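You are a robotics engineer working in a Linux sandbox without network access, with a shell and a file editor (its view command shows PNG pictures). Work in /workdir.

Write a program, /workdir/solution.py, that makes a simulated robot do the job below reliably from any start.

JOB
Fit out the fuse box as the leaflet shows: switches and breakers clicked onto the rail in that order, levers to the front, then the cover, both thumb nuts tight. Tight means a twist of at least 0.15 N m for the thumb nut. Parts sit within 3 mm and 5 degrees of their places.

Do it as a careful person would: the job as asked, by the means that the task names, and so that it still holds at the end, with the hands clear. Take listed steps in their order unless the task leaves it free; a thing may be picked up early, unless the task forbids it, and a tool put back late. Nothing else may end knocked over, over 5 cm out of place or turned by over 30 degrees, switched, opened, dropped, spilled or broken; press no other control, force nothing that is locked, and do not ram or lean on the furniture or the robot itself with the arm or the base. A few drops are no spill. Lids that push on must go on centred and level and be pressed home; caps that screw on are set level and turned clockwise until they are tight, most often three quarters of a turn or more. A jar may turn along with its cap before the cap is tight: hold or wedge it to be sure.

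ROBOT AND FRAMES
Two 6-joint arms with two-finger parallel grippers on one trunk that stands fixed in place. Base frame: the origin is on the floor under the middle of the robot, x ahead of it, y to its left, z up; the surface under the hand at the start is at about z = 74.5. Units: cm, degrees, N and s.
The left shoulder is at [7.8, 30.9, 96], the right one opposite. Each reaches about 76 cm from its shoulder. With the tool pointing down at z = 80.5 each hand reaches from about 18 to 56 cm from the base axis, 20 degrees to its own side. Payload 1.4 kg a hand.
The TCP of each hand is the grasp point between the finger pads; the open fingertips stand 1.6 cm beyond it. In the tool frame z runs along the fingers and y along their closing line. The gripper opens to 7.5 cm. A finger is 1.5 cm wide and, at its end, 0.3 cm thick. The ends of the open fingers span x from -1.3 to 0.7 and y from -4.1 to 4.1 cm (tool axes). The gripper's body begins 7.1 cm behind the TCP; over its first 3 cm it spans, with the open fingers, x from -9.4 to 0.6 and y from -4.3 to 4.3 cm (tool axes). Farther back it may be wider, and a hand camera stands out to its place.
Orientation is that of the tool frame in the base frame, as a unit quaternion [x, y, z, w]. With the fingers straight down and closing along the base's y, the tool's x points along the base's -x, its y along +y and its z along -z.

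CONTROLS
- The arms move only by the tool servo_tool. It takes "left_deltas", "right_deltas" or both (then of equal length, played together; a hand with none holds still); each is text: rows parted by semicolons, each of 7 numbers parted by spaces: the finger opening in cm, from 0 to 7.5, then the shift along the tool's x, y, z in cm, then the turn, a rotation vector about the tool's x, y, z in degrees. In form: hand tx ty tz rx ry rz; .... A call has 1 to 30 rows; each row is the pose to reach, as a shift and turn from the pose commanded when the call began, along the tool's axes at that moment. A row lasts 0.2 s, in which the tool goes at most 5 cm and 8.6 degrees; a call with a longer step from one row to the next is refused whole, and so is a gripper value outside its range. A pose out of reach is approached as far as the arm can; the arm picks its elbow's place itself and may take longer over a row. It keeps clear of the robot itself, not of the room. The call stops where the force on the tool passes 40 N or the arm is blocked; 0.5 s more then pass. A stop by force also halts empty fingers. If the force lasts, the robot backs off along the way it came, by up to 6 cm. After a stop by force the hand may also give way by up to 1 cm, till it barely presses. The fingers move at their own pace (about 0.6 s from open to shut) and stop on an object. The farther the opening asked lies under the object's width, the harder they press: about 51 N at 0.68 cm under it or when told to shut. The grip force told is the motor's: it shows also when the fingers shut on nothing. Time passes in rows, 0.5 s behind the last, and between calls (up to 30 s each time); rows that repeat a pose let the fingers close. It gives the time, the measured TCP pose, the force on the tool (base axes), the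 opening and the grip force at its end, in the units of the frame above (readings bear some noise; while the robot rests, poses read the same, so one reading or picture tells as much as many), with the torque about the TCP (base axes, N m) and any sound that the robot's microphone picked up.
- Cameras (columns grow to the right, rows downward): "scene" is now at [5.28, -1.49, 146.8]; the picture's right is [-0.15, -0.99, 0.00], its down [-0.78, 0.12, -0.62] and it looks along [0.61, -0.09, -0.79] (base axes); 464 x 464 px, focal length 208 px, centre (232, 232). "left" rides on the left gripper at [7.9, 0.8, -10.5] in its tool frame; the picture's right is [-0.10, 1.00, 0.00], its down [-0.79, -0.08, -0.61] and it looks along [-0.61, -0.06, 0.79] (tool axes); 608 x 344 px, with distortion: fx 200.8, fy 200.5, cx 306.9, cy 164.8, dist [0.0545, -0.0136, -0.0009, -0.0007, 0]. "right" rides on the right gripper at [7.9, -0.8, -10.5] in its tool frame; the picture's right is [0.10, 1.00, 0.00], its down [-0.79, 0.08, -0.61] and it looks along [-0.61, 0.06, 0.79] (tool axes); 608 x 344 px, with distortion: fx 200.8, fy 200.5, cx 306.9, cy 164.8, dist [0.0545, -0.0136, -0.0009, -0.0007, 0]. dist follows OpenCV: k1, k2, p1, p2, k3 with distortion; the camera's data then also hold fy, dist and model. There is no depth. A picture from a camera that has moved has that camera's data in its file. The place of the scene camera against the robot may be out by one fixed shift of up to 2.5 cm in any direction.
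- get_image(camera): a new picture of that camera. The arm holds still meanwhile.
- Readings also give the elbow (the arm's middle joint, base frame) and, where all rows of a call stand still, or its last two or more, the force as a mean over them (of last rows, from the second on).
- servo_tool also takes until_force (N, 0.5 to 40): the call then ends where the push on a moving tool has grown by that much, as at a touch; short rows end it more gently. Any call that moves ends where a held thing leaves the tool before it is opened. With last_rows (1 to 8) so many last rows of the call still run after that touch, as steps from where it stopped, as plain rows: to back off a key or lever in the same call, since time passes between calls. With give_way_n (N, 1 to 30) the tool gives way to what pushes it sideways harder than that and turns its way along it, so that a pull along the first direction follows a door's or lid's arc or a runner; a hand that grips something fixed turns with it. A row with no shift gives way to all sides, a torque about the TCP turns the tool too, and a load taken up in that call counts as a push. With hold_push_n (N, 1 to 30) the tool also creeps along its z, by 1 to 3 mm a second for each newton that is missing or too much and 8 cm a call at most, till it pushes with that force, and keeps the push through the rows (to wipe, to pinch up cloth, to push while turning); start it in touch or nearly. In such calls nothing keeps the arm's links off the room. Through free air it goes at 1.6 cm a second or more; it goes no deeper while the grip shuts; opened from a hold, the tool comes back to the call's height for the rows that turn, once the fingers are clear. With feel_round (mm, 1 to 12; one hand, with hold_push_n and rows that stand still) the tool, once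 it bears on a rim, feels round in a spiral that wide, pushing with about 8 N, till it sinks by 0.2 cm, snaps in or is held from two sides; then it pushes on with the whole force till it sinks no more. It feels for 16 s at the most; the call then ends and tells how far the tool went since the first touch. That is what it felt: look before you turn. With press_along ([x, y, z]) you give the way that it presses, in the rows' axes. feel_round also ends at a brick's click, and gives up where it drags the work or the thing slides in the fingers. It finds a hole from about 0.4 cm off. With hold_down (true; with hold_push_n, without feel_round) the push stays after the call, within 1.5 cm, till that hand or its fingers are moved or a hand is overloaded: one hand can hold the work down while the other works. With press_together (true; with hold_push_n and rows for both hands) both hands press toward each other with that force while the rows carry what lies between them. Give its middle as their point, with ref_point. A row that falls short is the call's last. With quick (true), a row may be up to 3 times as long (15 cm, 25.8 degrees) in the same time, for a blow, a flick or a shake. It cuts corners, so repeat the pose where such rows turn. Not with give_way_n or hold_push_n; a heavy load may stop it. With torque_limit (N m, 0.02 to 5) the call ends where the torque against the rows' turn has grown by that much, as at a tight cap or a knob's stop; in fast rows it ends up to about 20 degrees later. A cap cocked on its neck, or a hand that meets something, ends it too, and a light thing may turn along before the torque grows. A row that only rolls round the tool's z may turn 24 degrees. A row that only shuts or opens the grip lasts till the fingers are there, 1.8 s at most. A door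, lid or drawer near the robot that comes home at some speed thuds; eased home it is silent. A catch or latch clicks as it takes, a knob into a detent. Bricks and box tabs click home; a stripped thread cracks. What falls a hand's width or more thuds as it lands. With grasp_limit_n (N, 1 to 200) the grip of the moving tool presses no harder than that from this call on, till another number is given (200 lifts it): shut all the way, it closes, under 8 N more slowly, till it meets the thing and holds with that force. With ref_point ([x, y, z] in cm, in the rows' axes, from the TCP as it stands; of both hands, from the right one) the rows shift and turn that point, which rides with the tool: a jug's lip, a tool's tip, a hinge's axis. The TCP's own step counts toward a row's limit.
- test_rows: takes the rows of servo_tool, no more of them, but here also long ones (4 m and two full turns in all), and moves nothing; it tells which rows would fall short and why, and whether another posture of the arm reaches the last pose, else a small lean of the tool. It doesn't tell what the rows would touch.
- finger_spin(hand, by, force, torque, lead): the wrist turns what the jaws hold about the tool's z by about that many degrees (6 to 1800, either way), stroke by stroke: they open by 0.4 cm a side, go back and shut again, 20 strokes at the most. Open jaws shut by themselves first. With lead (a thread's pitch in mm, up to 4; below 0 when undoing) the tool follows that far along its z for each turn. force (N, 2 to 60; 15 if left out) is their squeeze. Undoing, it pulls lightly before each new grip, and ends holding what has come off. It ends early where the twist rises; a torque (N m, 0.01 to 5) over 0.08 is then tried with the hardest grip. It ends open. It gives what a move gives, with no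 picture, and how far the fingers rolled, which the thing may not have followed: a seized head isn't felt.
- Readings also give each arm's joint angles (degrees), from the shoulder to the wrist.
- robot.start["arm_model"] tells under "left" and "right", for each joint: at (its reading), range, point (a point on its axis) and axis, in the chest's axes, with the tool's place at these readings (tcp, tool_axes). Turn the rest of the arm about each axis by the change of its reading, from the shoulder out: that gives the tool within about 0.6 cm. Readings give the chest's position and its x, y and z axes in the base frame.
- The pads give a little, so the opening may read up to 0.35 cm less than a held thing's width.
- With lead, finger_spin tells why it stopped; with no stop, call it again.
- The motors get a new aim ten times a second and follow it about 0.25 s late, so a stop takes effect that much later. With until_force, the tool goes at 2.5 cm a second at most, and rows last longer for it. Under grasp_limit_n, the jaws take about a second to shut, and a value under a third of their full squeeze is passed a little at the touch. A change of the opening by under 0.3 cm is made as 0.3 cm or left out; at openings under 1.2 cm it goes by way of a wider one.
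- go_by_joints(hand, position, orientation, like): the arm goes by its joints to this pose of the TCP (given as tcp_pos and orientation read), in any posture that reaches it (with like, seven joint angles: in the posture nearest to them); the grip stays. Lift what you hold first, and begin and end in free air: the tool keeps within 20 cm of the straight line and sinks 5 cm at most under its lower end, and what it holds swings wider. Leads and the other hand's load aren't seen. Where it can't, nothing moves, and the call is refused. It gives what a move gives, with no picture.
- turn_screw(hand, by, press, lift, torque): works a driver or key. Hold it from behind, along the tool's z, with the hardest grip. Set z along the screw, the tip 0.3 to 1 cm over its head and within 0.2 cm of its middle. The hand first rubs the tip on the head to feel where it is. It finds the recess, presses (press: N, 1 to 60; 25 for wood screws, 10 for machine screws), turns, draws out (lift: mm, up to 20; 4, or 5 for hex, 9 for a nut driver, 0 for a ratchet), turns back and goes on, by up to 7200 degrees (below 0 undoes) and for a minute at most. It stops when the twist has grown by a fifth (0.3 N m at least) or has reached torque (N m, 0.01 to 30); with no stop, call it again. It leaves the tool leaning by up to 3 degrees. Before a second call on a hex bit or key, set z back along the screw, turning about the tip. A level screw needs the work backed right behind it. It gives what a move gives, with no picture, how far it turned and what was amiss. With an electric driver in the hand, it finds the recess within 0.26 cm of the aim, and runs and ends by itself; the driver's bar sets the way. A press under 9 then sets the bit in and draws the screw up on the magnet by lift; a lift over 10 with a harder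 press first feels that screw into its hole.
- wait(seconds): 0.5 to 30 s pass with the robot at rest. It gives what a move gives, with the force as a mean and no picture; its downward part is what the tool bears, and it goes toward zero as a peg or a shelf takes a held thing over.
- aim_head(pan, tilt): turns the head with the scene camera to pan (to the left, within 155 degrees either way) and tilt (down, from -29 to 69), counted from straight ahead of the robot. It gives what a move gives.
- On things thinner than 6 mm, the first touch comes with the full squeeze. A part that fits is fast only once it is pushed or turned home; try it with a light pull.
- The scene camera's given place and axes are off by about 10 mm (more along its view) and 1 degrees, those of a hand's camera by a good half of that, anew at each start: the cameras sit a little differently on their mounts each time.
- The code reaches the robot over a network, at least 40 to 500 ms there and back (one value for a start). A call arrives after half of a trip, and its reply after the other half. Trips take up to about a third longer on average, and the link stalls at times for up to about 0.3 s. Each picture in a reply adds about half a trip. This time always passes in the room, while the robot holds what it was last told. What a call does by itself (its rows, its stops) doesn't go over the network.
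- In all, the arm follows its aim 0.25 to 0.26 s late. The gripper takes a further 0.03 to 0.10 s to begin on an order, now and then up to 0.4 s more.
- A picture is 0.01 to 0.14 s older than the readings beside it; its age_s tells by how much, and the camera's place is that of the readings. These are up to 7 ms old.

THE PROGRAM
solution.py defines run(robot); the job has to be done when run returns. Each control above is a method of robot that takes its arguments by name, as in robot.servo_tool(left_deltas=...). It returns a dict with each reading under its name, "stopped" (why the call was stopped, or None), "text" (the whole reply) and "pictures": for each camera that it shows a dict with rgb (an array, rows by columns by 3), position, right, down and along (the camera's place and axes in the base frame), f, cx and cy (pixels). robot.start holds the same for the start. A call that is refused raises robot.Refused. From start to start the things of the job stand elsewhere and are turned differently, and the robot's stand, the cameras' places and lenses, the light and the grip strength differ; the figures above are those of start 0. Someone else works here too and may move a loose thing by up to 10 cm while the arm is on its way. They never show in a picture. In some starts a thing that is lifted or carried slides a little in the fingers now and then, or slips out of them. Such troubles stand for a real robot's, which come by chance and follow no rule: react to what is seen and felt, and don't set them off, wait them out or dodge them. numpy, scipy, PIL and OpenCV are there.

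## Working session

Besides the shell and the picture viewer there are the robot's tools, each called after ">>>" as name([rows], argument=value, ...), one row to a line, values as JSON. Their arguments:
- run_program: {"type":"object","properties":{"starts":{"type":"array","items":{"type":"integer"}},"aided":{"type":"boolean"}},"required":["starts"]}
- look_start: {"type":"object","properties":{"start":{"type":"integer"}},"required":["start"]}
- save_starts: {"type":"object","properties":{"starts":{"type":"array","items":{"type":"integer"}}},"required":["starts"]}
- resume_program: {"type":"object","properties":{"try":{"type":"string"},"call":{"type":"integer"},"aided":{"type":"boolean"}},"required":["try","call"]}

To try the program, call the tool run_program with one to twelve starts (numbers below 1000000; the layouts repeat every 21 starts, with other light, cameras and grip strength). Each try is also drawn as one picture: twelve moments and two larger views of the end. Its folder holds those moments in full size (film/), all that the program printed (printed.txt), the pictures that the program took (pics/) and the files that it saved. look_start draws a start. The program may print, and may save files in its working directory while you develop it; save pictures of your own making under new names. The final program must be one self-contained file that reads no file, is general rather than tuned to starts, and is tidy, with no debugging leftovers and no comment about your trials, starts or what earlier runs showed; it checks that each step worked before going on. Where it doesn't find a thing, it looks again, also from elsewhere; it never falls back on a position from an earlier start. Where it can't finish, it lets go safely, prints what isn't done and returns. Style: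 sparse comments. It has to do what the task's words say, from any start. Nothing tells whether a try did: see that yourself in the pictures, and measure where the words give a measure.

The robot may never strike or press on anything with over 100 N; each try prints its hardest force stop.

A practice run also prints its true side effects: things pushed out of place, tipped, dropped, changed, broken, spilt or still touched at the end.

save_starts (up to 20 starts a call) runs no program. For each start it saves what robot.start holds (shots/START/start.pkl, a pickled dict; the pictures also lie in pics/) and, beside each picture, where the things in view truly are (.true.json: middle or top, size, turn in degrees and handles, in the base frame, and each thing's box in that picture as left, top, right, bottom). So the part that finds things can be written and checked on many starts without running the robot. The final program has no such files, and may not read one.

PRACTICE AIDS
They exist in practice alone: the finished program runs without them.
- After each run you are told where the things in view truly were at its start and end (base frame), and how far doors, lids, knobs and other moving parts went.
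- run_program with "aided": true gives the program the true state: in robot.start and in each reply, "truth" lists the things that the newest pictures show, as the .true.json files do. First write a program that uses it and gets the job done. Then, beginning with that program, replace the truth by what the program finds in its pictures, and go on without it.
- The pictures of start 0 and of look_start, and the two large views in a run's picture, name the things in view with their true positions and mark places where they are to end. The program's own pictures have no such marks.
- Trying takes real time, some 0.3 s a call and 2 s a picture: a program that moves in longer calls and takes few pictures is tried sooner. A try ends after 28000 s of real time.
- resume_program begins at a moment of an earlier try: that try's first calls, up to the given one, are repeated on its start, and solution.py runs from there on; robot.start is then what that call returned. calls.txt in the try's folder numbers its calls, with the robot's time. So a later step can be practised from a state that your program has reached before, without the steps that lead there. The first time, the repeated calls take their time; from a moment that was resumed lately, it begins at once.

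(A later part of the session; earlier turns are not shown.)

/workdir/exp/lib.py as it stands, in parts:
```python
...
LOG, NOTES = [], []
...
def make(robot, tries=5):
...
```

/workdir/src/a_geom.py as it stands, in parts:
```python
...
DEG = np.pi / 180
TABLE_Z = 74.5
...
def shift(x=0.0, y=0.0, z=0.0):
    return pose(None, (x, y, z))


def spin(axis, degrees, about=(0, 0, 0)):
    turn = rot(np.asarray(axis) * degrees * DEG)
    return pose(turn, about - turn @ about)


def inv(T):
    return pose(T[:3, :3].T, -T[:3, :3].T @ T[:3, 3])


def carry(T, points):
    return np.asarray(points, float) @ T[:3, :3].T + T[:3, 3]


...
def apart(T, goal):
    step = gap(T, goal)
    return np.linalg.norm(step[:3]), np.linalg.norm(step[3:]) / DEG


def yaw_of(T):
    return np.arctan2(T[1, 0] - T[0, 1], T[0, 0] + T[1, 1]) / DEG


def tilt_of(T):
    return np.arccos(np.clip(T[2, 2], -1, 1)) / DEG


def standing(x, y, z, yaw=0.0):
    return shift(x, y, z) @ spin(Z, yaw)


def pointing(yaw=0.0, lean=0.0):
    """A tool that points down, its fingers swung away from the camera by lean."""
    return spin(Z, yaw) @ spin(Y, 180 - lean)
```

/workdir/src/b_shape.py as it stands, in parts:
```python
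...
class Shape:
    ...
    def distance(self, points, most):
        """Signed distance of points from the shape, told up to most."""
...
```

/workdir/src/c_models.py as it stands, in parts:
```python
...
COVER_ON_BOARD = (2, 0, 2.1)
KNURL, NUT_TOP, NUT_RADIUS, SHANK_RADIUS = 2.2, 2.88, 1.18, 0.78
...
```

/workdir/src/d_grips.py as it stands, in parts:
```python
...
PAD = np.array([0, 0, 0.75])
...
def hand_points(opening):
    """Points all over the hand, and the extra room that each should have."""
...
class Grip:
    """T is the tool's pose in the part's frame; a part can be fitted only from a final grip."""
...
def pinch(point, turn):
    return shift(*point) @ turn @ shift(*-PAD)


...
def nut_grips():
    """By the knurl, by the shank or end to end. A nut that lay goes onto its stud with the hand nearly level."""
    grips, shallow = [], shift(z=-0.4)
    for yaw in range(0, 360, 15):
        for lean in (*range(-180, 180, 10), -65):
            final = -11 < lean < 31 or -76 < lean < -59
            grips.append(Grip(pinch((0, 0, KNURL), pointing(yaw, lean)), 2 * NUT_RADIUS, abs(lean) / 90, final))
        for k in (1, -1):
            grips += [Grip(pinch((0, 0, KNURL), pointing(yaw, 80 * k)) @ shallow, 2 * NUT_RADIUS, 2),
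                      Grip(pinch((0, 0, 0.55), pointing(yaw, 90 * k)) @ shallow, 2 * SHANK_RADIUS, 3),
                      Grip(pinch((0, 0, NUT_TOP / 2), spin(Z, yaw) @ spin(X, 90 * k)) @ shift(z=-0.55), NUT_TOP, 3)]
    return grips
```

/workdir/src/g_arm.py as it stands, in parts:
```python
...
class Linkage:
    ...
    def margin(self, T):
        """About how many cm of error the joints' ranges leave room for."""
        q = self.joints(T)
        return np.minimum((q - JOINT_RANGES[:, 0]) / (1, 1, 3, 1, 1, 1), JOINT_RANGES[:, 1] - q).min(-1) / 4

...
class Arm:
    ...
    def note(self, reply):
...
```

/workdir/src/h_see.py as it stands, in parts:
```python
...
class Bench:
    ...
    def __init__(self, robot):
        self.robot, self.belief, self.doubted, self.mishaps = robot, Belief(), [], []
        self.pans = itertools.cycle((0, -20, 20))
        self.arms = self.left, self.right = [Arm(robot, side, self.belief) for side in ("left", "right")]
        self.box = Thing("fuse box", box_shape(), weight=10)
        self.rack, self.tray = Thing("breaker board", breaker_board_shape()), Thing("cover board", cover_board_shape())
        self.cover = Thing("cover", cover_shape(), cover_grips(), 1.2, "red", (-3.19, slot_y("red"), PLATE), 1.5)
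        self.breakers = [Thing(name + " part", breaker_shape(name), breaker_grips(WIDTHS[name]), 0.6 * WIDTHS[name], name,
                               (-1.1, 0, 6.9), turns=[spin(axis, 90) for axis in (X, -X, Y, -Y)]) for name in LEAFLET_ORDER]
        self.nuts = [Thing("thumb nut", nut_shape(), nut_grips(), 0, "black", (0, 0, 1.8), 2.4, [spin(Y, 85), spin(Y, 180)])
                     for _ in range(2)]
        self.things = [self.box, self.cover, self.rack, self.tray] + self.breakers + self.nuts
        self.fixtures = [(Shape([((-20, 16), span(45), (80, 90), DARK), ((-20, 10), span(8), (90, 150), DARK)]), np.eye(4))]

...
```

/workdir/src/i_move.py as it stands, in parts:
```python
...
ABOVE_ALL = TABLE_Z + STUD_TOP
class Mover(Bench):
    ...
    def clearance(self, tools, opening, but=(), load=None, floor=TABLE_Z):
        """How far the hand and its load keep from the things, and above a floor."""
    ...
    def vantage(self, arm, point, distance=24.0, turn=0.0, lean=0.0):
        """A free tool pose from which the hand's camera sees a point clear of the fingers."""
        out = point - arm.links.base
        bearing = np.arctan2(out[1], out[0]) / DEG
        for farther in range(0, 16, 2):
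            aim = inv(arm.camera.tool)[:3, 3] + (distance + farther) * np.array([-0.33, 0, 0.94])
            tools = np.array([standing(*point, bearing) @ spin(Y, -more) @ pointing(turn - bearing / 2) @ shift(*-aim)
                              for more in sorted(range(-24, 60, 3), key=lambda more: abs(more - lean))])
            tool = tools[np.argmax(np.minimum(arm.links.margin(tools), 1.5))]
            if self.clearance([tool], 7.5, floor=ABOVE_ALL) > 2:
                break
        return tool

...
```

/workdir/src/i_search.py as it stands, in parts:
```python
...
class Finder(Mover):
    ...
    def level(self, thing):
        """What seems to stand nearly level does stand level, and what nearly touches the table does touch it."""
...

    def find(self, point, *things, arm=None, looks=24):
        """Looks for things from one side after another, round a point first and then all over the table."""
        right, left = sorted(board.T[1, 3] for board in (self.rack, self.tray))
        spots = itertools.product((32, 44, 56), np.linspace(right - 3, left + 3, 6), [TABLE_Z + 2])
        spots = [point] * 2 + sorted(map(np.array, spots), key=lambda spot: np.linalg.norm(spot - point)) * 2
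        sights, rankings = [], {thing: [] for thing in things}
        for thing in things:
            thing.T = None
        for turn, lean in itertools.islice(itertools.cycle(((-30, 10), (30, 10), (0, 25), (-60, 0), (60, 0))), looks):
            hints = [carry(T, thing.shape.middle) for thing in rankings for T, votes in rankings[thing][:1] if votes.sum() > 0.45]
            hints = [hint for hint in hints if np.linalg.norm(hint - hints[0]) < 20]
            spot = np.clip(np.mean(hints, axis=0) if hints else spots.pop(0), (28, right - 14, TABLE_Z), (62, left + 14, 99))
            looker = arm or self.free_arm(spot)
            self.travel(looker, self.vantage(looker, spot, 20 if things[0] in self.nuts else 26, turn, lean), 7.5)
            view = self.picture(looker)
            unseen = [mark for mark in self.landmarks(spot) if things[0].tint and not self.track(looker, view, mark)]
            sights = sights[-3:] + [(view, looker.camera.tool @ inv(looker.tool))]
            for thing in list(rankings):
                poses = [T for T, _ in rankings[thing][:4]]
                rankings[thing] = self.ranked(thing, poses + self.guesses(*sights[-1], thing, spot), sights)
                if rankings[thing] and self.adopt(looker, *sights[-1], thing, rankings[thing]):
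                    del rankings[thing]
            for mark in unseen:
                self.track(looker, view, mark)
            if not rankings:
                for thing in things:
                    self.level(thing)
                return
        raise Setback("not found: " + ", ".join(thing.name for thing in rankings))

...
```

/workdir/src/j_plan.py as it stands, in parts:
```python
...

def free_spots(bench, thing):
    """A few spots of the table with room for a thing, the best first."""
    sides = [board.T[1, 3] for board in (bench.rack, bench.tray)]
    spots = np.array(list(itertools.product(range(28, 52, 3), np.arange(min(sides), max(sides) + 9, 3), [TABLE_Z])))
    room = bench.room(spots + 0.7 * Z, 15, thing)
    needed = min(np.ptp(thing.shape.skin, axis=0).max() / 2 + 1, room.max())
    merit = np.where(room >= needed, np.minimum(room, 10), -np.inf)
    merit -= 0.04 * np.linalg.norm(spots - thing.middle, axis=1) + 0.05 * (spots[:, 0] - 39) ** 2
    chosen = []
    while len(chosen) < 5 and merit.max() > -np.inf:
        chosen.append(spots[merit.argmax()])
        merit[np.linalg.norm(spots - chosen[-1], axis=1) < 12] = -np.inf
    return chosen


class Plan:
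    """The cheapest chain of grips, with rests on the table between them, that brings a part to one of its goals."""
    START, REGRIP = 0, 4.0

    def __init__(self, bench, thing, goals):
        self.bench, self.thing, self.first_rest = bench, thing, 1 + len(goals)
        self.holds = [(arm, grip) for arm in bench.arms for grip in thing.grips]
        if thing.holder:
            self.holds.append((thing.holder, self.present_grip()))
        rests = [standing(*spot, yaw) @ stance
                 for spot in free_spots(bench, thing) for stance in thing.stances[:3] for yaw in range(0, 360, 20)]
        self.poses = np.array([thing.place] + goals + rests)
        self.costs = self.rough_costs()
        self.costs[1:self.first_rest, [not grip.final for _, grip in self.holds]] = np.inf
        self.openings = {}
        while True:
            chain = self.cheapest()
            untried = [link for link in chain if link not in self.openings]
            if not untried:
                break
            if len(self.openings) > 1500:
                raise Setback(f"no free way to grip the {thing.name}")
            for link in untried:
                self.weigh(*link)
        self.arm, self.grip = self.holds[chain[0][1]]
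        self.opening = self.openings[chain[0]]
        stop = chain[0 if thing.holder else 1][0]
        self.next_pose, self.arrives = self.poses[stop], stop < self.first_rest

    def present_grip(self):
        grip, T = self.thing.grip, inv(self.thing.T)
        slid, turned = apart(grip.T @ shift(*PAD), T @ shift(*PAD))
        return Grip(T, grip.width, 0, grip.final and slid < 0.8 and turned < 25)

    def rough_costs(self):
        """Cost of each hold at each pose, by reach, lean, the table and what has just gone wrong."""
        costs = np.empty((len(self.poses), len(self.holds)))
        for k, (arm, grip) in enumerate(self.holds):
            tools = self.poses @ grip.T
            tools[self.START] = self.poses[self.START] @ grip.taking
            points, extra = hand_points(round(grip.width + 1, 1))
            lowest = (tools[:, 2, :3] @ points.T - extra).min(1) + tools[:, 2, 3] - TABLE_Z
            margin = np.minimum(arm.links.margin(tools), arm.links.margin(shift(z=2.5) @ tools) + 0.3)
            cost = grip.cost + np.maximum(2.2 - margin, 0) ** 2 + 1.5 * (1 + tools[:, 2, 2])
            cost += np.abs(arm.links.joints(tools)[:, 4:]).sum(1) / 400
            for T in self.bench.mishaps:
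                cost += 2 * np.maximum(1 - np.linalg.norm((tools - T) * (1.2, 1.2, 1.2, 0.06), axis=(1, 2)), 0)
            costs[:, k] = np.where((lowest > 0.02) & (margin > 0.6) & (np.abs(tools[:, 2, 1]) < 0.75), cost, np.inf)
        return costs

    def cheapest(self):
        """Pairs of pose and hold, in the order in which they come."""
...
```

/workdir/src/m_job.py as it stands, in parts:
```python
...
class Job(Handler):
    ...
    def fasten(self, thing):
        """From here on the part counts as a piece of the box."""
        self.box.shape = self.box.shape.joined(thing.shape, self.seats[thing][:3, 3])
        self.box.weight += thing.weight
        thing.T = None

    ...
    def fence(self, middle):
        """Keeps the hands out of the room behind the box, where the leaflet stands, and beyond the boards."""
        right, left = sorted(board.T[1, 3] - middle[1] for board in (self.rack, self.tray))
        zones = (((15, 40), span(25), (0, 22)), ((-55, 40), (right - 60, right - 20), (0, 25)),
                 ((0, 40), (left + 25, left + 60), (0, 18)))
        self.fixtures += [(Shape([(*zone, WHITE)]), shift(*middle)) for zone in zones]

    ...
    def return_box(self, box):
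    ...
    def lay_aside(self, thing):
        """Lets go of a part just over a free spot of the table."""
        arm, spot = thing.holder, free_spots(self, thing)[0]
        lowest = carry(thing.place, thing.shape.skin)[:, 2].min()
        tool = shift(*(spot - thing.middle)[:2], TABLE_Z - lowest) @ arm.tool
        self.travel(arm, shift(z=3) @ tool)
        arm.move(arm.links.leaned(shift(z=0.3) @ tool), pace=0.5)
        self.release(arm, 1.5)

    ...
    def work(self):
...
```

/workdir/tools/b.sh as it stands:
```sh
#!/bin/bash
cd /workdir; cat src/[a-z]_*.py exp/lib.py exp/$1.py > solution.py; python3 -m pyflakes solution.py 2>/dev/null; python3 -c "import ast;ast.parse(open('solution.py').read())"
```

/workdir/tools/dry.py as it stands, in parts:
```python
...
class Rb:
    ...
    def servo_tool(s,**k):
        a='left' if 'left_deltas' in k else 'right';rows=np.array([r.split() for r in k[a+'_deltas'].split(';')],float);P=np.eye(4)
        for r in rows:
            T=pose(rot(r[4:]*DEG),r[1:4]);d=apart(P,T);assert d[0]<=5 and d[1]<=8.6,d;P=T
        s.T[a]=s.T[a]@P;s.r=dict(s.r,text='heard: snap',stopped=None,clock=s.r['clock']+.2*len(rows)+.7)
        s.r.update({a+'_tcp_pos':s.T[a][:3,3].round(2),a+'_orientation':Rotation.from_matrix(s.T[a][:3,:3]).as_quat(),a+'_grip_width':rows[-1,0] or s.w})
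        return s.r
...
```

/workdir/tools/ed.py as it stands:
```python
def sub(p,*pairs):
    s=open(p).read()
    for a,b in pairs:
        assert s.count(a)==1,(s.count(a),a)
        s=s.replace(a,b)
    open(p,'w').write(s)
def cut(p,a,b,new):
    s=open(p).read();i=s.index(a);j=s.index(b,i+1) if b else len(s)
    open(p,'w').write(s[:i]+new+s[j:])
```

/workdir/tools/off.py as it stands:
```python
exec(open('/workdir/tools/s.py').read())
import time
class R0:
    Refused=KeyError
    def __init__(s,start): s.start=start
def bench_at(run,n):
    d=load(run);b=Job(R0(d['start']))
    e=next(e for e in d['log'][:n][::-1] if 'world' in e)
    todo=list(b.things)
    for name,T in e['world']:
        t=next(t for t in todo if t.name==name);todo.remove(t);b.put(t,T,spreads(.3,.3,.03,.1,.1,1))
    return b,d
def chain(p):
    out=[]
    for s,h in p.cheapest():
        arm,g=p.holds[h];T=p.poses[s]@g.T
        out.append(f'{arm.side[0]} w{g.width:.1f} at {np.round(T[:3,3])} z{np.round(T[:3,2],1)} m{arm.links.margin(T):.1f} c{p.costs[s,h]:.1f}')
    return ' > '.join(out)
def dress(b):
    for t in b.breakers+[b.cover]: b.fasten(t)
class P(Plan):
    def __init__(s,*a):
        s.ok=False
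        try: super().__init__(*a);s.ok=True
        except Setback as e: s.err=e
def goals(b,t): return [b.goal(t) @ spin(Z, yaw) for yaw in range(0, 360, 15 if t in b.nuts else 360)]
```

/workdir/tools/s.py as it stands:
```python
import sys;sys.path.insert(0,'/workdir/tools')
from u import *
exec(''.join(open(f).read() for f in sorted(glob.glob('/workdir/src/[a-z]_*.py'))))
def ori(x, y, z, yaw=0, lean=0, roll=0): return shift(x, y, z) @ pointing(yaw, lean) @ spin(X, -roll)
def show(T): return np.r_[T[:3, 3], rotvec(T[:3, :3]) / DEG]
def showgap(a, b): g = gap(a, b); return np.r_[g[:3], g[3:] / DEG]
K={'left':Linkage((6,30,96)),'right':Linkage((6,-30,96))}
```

View /workdir/v/a.png

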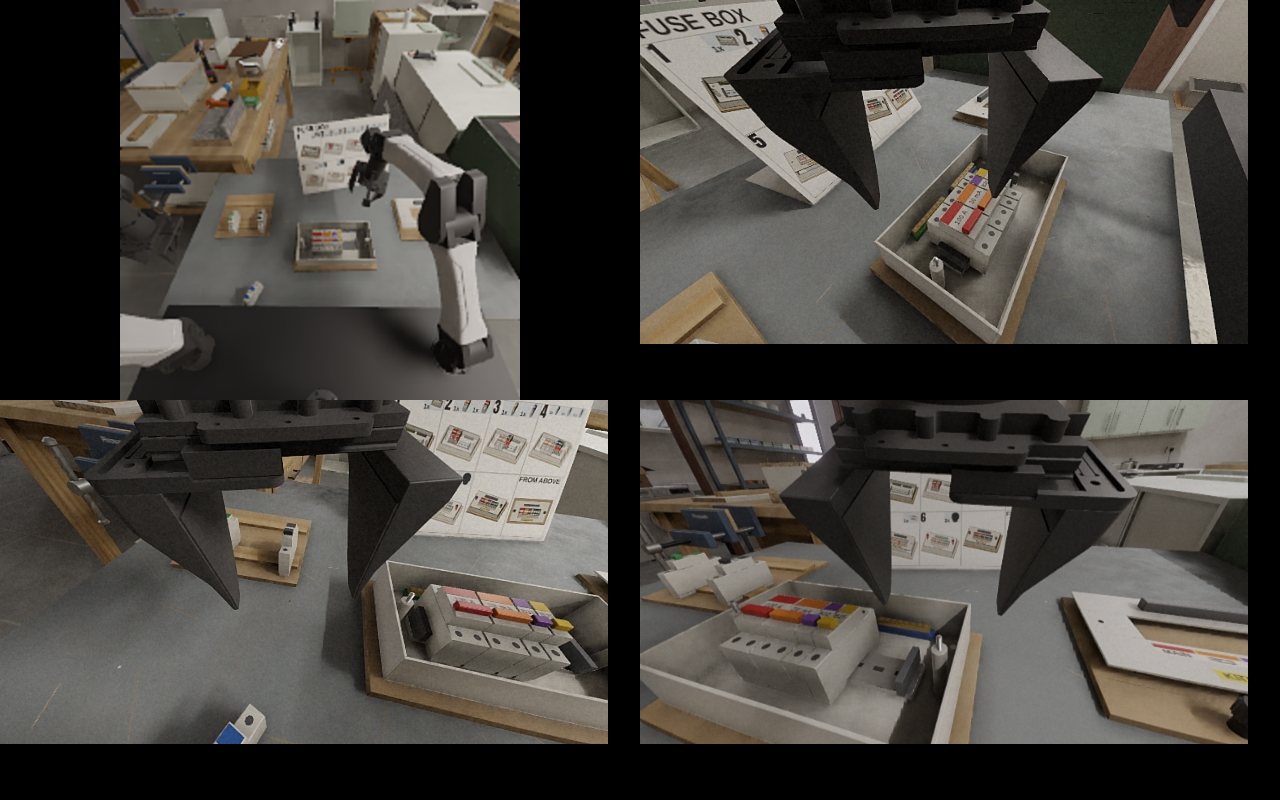

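```bash
cd /workdir; python3 - <<'E'
exec(open('tools/ed.py').read())
sub('src/i_search.py',("arm=None, looks=24)","arm=None, looks=30)"),("itertools.product((32, 44, 56),","itertools.product((22, 33, 44, 55),"),("(28, right - 14, TABLE_Z)","(20, right - 14, TABLE_Z)"))
sub('src/d_grips.py',("""                      Grip(pinch((0, 0, NUT_TOP / 2)""","""                      Grip(pinch((0, 0, 0.4), pointing(yaw, 140 * k)) @ shallow, 2 * SHANK_RADIUS, 3),
                      Grip(pinch((0, 0, NUT_TOP / 2)"""))
cut('src/j_plan.py','def free_spots','class Plan','''def free_spots(bench, thing):
    """A few spots with room for a thing, the best first."""
    if thing is bench.cover:
        return [carry(bench.tray.T, COVER_ON_BOARD)]
    sides = [board.T[1, 3] for board in (bench.rack, bench.tray)]
    spots = np.array(list(itertools.product(range(28, 52, 3), np.arange(min(sides), max(sides) + 9, 3), [TABLE_Z])))
    room = bench.room(spots + 0.7 * Z, 10, thing)
    needed = min(np.ptp(thing.shape.skin, axis=0).max() / 2 + 1, room.max())
    merit = np.where(room >= needed, room, -np.inf)
    merit -= 0.04 * np.linalg.norm(spots - thing.middle, axis=1) + 0.05 * (spots[:, 0] - 39) ** 2
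    chosen = []
    while len(chosen) < 5 and merit.max() > -np.inf:
        chosen.append(spots[merit.argmax()])
        merit[np.linalg.norm(spots - chosen[-1], axis=1) < 12] = -np.inf
    return chosen


''')
sub('src/j_plan.py',("""            self.holds.append((thing.holder, self.present_grip()))
        rests = [standing(*spot, yaw) @ stance
                 for spot in free_spots(bench, thing) for stance in thing.stances[:3] for yaw in range(0, 360, 20)]
""","""            self.holds.append((thing.holder, Grip(inv(thing.T), thing.grip.width, 0, thing.grip.final)))
        yaws = [yaw_of(bench.tray.T)] if thing is bench.cover else range(0, 360, 20)
        rests = [standing(*spot, yaw) @ stance
                 for spot in free_spots(bench, thing) for stance in thing.stances[:3] for yaw in yaws]
"""),("""        self.openings = {}
""","""        if thing.holder:
            slid, turned = apart(thing.grip.T @ shift(*PAD), inv(thing.T) @ shift(*PAD))
            self.costs[1:self.first_rest, -1] += 3 * self.REGRIP * (slid > 0.8 or turned > 25)
        self.openings = {}
"""))
cut('src/j_plan.py','    def present_grip','    def rough_costs','')
sub('src/m_job.py',('just over a free spot of the table.','just over a free spot.'),("TABLE_Z - lowest) @ arm.tool","spot[2] - lowest) @ arm.tool"))
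E
cat > /tmp/t2.py <<'E'
exec(open('/workdir/tools/off.py').read())
b,d=bench_at('018_start13',695);b.fence(np.array([54,-2.5,74.5]));dress(b)
t=b.nuts[0];print(t.middle,tilt_of(t.T));b.level(t);p=P(b,t,goals(b,t));print(chain(p) if p.ok else p.err)
b,d=bench_at('018_start16',303);b.fence(np.array([54,-12.5,74.5]))
for t in b.breakers[:4]: b.fasten(t)
t=b.breakers[4]
for x,y in ((20.4,22.7),(20,5),(22,35),(18,15),(22,-5)):
  for k in (0,1,3):
    ok=''
    for yaw in range(0,360,60):
        t.T=standing(x,y,74.5,yaw-21)@t.stances[k];p=P(b,t,goals(b,t));ok+=str(len(p.cheapest())//2) if p.ok else '-'
    print(x,y,k,ok)
for pt in ((22,23,76.5),(22,0,76.5),(22,35,76.5),(20,30,76.5)):
    for turn,lean in ((-30,10),(0,25),(60,0)):
        T=b.vantage(b.left,np.array(pt,float),26,turn,lean);print(pt,turn,T[:3,3],T[:3,2],round(b.left.links.margin(T),1),round(b.clearance([T],7.5,floor=ABOVE_ALL),1))
E
python3 /tmp/t2.py
```

```text
[ 26.76 -28.47  75.66] 178.98871806718967
the thumb nut can't be gripped where it is
20.4 22.7 0 222222
20.4 22.7 1 -222-3
20.4 22.7 3 22---2
20 5 0 211222
20 5 1 ---2-3
20 5 3 -2---2
22 35 0 222222
22 35 1 -222-3
22 35 3 22---2
18 15 0 222222
18 15 1 ------
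18 15 3 22----
22 -5 0 211122
22 -5 1 --32-3
22 -5 3 --2--2
(22, 23, 76.5) -30 [17.33 23.83 94.29] [ 0.14 -0.06 -0.99] 2.1 2.3
(22, 23, 76.5) 0 [17.75 22.84 94.42] [ 0.14 -0.06 -0.99] 2.6 2.6
(22, 23, 76.5) 60 [23.63 22.41 89.15] [ 0.  0. -1.] 7.5 2.6
(22, 0, 76.5) -30 [ 16.79   6.22 101.38] [ 0.07 -0.14 -0.99] 3.0 -0.6
(22, 0, 76.5) 0 [12.93  9.74 99.03] [ 0.19 -0.36 -0.91] 3.1 -1.7
(22, 0, 76.5) 60 [ 18.03  -0.94 102.35] [ 0.05 -0.09 -0.99] 1.9 -4.2
(22, 35, 76.5) -30 [18.36 33.42 94.48] [ 0.1   0.03 -0.99] 2.5 2.5
(22, 35, 76.5) 0 [19.35 32.51 90.66] [ 0.2   0.06 -0.98] 1.9 2.0
(22, 35, 76.5) 60 [23.73 35.02 89.15] [ 0.  0. -1.] 7.7 2.6
(20, 30, 76.5) -30 [17.09 29.28 94.67] [ 0.05 -0.   -1.  ] 2.5 2.6
(20, 30, 76.5) 0 [16.76 28.4  94.55] [ 0.1   0.   -0.99] 1.7 2.6
(20, 30, 76.5) 60 [20.72 28.04 94.79] [ 0.  0. -1.] 3.6 2.6
```

```bash
cd /workdir; python3 - <<'E'
exec(open('tools/ed.py').read())
cut('src/d_grips.py','        for k in (1, -1):\n            grips += [Grip(pinch((0, 0, KNURL), pointing(yaw, 80','    return grips\n','''        for k in (1, -1):
            grips += [Grip(pinch((0, 0, KNURL), pointing(yaw, 80 * k)) @ shallow, 2 * NUT_RADIUS, 2),
                      Grip(pinch((0, 0, NUT_TOP / 2), spin(Z, yaw) @ spin(X, 90 * k)) @ shift(z=-0.55), NUT_TOP, 3)]
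            grips += [Grip(pinch((0, 0, 0.45), pointing(yaw, lean * k)) @ shallow, 2 * SHANK_RADIUS, 3)
                      for lean in (90, 120)]
''')
sub('src/i_move.py',("""        out = point - arm.links.base
        bearing = np.arctan2(out[1], out[0]) / DEG
        for farther in range(0, 16, 2):
""","""        out = point - arm.links.base
        bearing = np.arctan2(out[1], out[0]) / DEG
        for farther in range(0, 16, 2):
            point = np.r_[max(point[0], 18 + 1.2 * farther), point[1:]]
"""))
E
python3 /tmp/t2.py | grep -v -E "^[0-9]"
```

```text
[ 26.76 -28.47  75.66] 178.98871806718967
the thumb nut can't be gripped where it is
(22, 23, 76.5) -30 [20.53 23.83 94.29] [ 0.14 -0.06 -0.99] 3.9 2.6
(22, 23, 76.5) 0 [19.26 23.59 93.92] [ 0.24 -0.1  -0.97] 1.6 2.6
(22, 23, 76.5) 60 [23.63 22.41 89.15] [ 0.  0. -1.] 7.5 2.6
(22, 0, 76.5) -30 [21.81  2.9  94.36] [ 0.07 -0.14 -0.99] 6.3 2.6
(22, 0, 76.5) 0 [19.74  5.85 93.08] [ 0.19 -0.36 -0.91] 7.3 2.2
(22, 0, 76.5) 60 [24.81 -2.05 94.79] [ 0.  0. -1.] 3.5 2.6
(22, 35, 76.5) -30 [20.67 33.14 94.25] [ 0.15  0.05 -0.99] 3.2 2.6
(22, 35, 76.5) 0 [19.35 32.51 90.66] [ 0.2   0.06 -0.98] 1.9 2.0
(22, 35, 76.5) 60 [23.73 35.02 89.15] [ 0.  0. -1.] 7.7 2.6
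(20, 30, 76.5) -30 [20.4  29.28 94.26] [ 0.16 -0.   -0.99] 2.9 2.6
(20, 30, 76.5) 0 [19.57 28.4  92.61] [ 0.16  0.   -0.99] 2.7 2.6
(20, 30, 76.5) 60 [23.85 28.61 92.91] [ 0.  0. -1.] 5.3 2.6
```

```bash
cd /workdir; cat > /tmp/t3.py <<'E'
exec(open('/workdir/tools/off.py').read())
b,d=bench_at('018_start13',695);b.fence(np.array([54,-2.5,74.5]));dress(b)
t=b.nuts[0];b.level(t);print(t.middle,tilt_of(t.T));p=P(b,t,goals(b,t))
ok=np.flatnonzero(np.isfinite(p.costs[0]));print(len(ok),len(p.openings))
import collections
print(collections.Counter((round(p.holds[h][1].width,1),round(tilt_of(p.holds[h][1].T)),int(np.sign(p.holds[h][1].T[2,0]))) for h in ok))
print(collections.Counter(round(tilt_of(p.poses[s])) for h in ok for s in np.flatnonzero(np.isfinite(p.costs[:,h]))))
for w,z in ((2*SHANK_RADIUS,.45),(2*NUT_RADIUS,1.9)):
  pts,ex=hand_points(round(w+1,1))
  for lean in (*range(100,180,10),*range(-170,-90,10)):
    G=pinch((0,0,z),pointing(0,lean))@shift(z=-.4)
    low=lambda S:(carry(S@G,pts)[:,2]-ex).min()
    print(w,lean,'upside %.2f'%low(t.stances[2]),'lying %.2f'%max(low(t.stances[1]),low(t.stances[1]@spin(Z,180))),'self %.2f'%t.shape.distance(carry(G,hand_points(w+.3)[0]),1).min())
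E
python3 /tmp/t3.py
```

```text
[ 26.76 -28.47  75.69] 178.99521661206018
0 0
Counter()
Counter()
1.56 100 upside -6.02 lying 0.39 self -0.11
1.56 110 upside -4.62 lying 0.29 self -0.01
1.56 120 upside -3.06 lying 0.22 self 0.04
1.56 130 upside -1.35 lying 0.17 self 0.12
1.56 140 upside 0.45 lying -1.77 self 0.15
1.56 150 upside 1.66 lying -4.57 self 0.15
1.56 160 upside 1.73 lying -7.21 self 0.15
1.56 170 upside 1.82 lying -9.63 self 0.15
1.56 -170 upside 1.80 lying -8.19 self 0.15
1.56 -160 upside 1.69 lying -6.68 self 0.15
1.56 -150 upside 1.61 lying -5.22 self 0.15
1.56 -140 upside 1.55 lying -3.58 self 0.10
1.56 -130 upside 1.01 lying -1.82 self 0.07
1.56 -120 upside -1.83 lying 0.02 self 0.06
1.56 -110 upside -4.56 lying 0.33 self 0.07
1.56 -100 upside -7.10 lying 0.41 self 0.11
2.36 100 upside -7.47 lying 0.51 self 0.15
2.36 110 upside -6.07 lying 0.42 self 0.15
2.36 120 upside -4.51 lying 0.34 self 0.15
2.36 130 upside -2.80 lying 0.29 self 0.15
2.36 140 upside -1.00 lying -1.65 self 0.15
2.36 150 upside 0.21 lying -4.44 self 0.15
2.36 160 upside 0.28 lying -7.09 self 0.15
2.36 170 upside 0.37 lying -9.50 self 0.15
2.36 -170 upside 0.35 lying -8.06 self 0.15
2.36 -160 upside 0.24 lying -6.55 self 0.15
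2.36 -150 upside 0.16 lying -5.09 self 0.15
2.36 -140 upside 0.10 lying -3.45 self 0.15
2.36 -130 upside -0.44 lying -1.69 self 0.15
2.36 -120 upside -3.28 lying 0.14 self 0.15
2.36 -110 upside -6.01 lying 0.46 self 0.15
2.36 -100 upside -8.55 lying 0.54 self 0.15
```

```bash
cd /workdir; python3 - <<'E'
exec(open('tools/ed.py').read())
sub('src/d_grips.py',("for lean in (90, 120)]","for lean in (90, 140)]"))
sub('src/h_see.py',("""(0, 0, 1.8), 2.4, [spin(Y, 85), spin(Y, 180)])
                     for _ in range(2)]""","""(0, 0, 1.8), 2.4,
                           [spin(Y, tilt) for tilt in (85, 108, 180)]) for _ in range(2)]"""))
sub('src/j_plan.py',("""        rests = [standing(*spot, yaw) @ stance
                 for spot in free_spots(bench, thing) for stance in thing.stances[:3] for yaw in yaws]
""","""        # The hand can't lay an upturned nut quite flat; let go aslant, it settles on its side.
        stances = thing.stances[:2 if thing in bench.nuts and tilt_of(thing.place) < 120 else 3]
        rests = [standing(*spot, yaw) @ stance for spot in free_spots(bench, thing) for stance in stances for yaw in yaws]
"""))
E
python3 /tmp/t2.py | head -2; for r in runs/018_*; do echo $r; python3 - $r <<'E'
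import sys,re
L=open(sys.argv[1]+'/notes.txt').read().split('\n')
for i,l in enumerate(L):
    if 'left the fingers' in l and 'SETBACK' in l:
        inj=[x for x in L[max(0,i-6):i] if 'INJECT' in x]
        rel=next((x for x in L[i:] if ' REL ' in x),'')
        print('  ',re.sub(' +',' ',(inj[0] if inj else 'REAL '+l[:30])+' -> '+rel[:6]+rel[rel.find('TRUE'):].split('box')[0]))
E
done
```

```text
[ 26.76 -28.47  75.66] 178.98871806718967
r w1.6 at [ 27. -29.  78.] z[-0.5  0.3 -0.8] m5.9 c3.6 > r w1.6 at [ 32. -31.  77.] z[-0.6  0.3 -0.8] m1.4 c4.8 > r w2.4 at [ 30. -29.  76.] z[ 0.4 -0.6 -0.7] m4.6 c2.8 > r w2.4 at [ 38. -14.  85.] z[-0.2  0.8 -0.5] m5.7 c1.7
runs/018_start13
   REAL [81] SETBACK the red part left -> [95] RTRUE [-0.17 4.2 4.3 ] yaw 15.0 tilt 90 
   REAL [129] SETBACK the red part lef -> [137] TRUE [-8.04 36.67 1.8 ] yaw 6.0 tilt 90 
   [147] INJECT red part [ 31.2 -29.16 94.12] -> [159] TRUE [ -6.25 -26.01 3.6 ] yaw 39.0 tilt 0 
   [286] INJECT yellow part [37.31 24.52 90.23] -> [296] TRUE [ 1.38 29.63 0.9 ] yaw 90.0 tilt 90 
   [328] INJECT yellow part [49.02 24.28 93.84] -> [338] TRUE [ 9.64 26.47 3.6 ] yaw 82.0 tilt 0 
   REAL [494] SETBACK the cover left t -> [502] TRUE [ 15.58 -33.13 3. ] yaw 1.0 tilt 0 
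   REAL [513] SETBACK the cover left t -> [521] TRUE [ 15.57 -26.73 2.9 ] yaw 1.0 tilt 4 
   [529] INJECT cover [ 53.39 -28.86 78.34] -> [541] TRUE [ 15.27 -26.84 2.9 ] yaw 0.0 tilt 4 
   [551] INJECT cover [ 53.15 -29.19 81.7 ] -> [561] TRUE [ 15.08 -27.24 2.8 ] yaw -2.0 tilt 4 
   [676] INJECT thumb nut [ 42.14 -26.05 88.15] -> 
runs/018_start16
   [123] INJECT orange part [52.17 30.57 91.33] -> [139] TRUE [13.99 16.66 4.1 ] yaw 257.0 tilt 90 
   REAL [305] SETBACK the blue part le -> 
runs/018_start19
   [136] INJECT orange part [38.7 -0.72 87.13] -> [147] TRUE [-0.04 1.6 5.7 ] yaw 0.0 tilt 0 
   [361] INJECT cover [ 51.73 -40.51 86.51] -> [375] TRUE [ 12.09 -37.74 3. ] yaw -1.0 tilt 0 
runs/018_start20
   [130] INJECT orange part [33.71 20.4 88. ] -> [140] TRUE [-4.17 24.58 3.6 ] yaw -21.0 tilt 0 
   [262] INJECT blue part [38.35 -8.56 84.13] -> [273] TRUE [-0.12 -6.8 4.8 ] yaw 0.0 tilt 60 
   [295] INJECT blue part [33.94 32.16 81.96] -> [307] TRUE [ 0.31 34.8 3.6 ] yaw 154.0 tilt 0 
runs/018_start22
   REAL [86] SETBACK the orange part l -> [94] RTRUE [15.7 25.8 3.6] yaw -3.0 tilt 0 
   [102] INJECT orange part [54.3 24.23 79.75] -> [114] TRUE [15.6 25.8 3.6] yaw -2.0 tilt 0 
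   REAL [208] SETBACK the yellow part -> [216] TRUE [-13. 31.4 0.9] yaw 100.0 tilt 90 
   [417] INJECT cover [ 48.09 -35.8 87.32] -> [429] TRUE [ 9.2 -34. 3. ] yaw -2.0 tilt 0 
   REAL [421] SETBACK the cover left t -> [429] TRUE [ 9.2 -34. 3. ] yaw -2.0 tilt 0 
   [570] INJECT thumb nut [ 34.59 -44. 79.06] -> [582] TRUE [ -0.1 -11.8 8.9] yaw -15.0 tilt 0 
runs/018_start9
   [183] INJECT blue part [38.38 -7.54 85.57] -> [194] TRUE [ 0.02 -4.5 5.7 ] yaw -1.0 tilt 0 
```

```bash
cd /workdir; cat > exp/e9.py <<'E'
def main(robot):
    b = make(robot, 6); rnd = np.random.default_rng(int(abs(np.sum(robot.start['pictures']['left']['rgb'][::9, ::9]))))
    inner = Arm.play; done = []
    def play(self, commands, opening=None):
        if self.held and opening is None and self.held not in done and apart(self.command, commands[-1])[0] > 3:
            k = rnd.integers(1, min(len(commands), 30) + 1)
            if carry(commands[k - 1] @ self.held.T, self.held.shape.skin)[:, 2].min() > 79.5 and rnd.random() < 0.4:
                done.append(self.held)
                inner(self, commands[:k]); note('INJECT', self.held.name, self.held.middle)
                self.note(robot.servo_tool(**{self.side + '_deltas': '; '.join([f'{min(self.width + 1.2, 7.5):.2f} 0 0 0 0 0 0'] * 4 + ['0 0 0 0 0 0 0'] * 4)}))
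                commands = commands[k - 1:k]
        return inner(self, commands, opening)
    Arm.play = play
    b.return_box = lambda box: None; b.return_box.__name__ = 'none'
    b.tighten = lambda nut: None
    b.work(); print(len(LOG), 'calls', 'cpu %.0f' % time.process_time())
E
cat > tools/drops.py <<'E'
import sys,re,glob
for r in sorted(glob.glob(f'/workdir/runs/{sys.argv[1]}*')):
    print(r[14:]);L=open(r+'/notes.txt').read().split('\n')
    for i,l in enumerate(L):
        if 'left the fingers' in l and 'SETBACK' in l:
            inj=[x for x in L[max(0,i-6):i] if 'INJECT' in x]
            rel=next((x for x in L[i:] if ' REL ' in x),'')
            print('  ',re.sub(' +',' ',(inj[0].replace('INJECT','') if inj else 'REAL '+l[:26].replace('SETBACK the',''))+' -> '+rel[:5]+re.sub(r'TRUE|box \[.*?\] -?\d+','',rel[rel.find('TRUE'):])))
E
tools/b.sh e9; rm -rf runs/01[6-8]_*/pics
```

```text
(no output)
```

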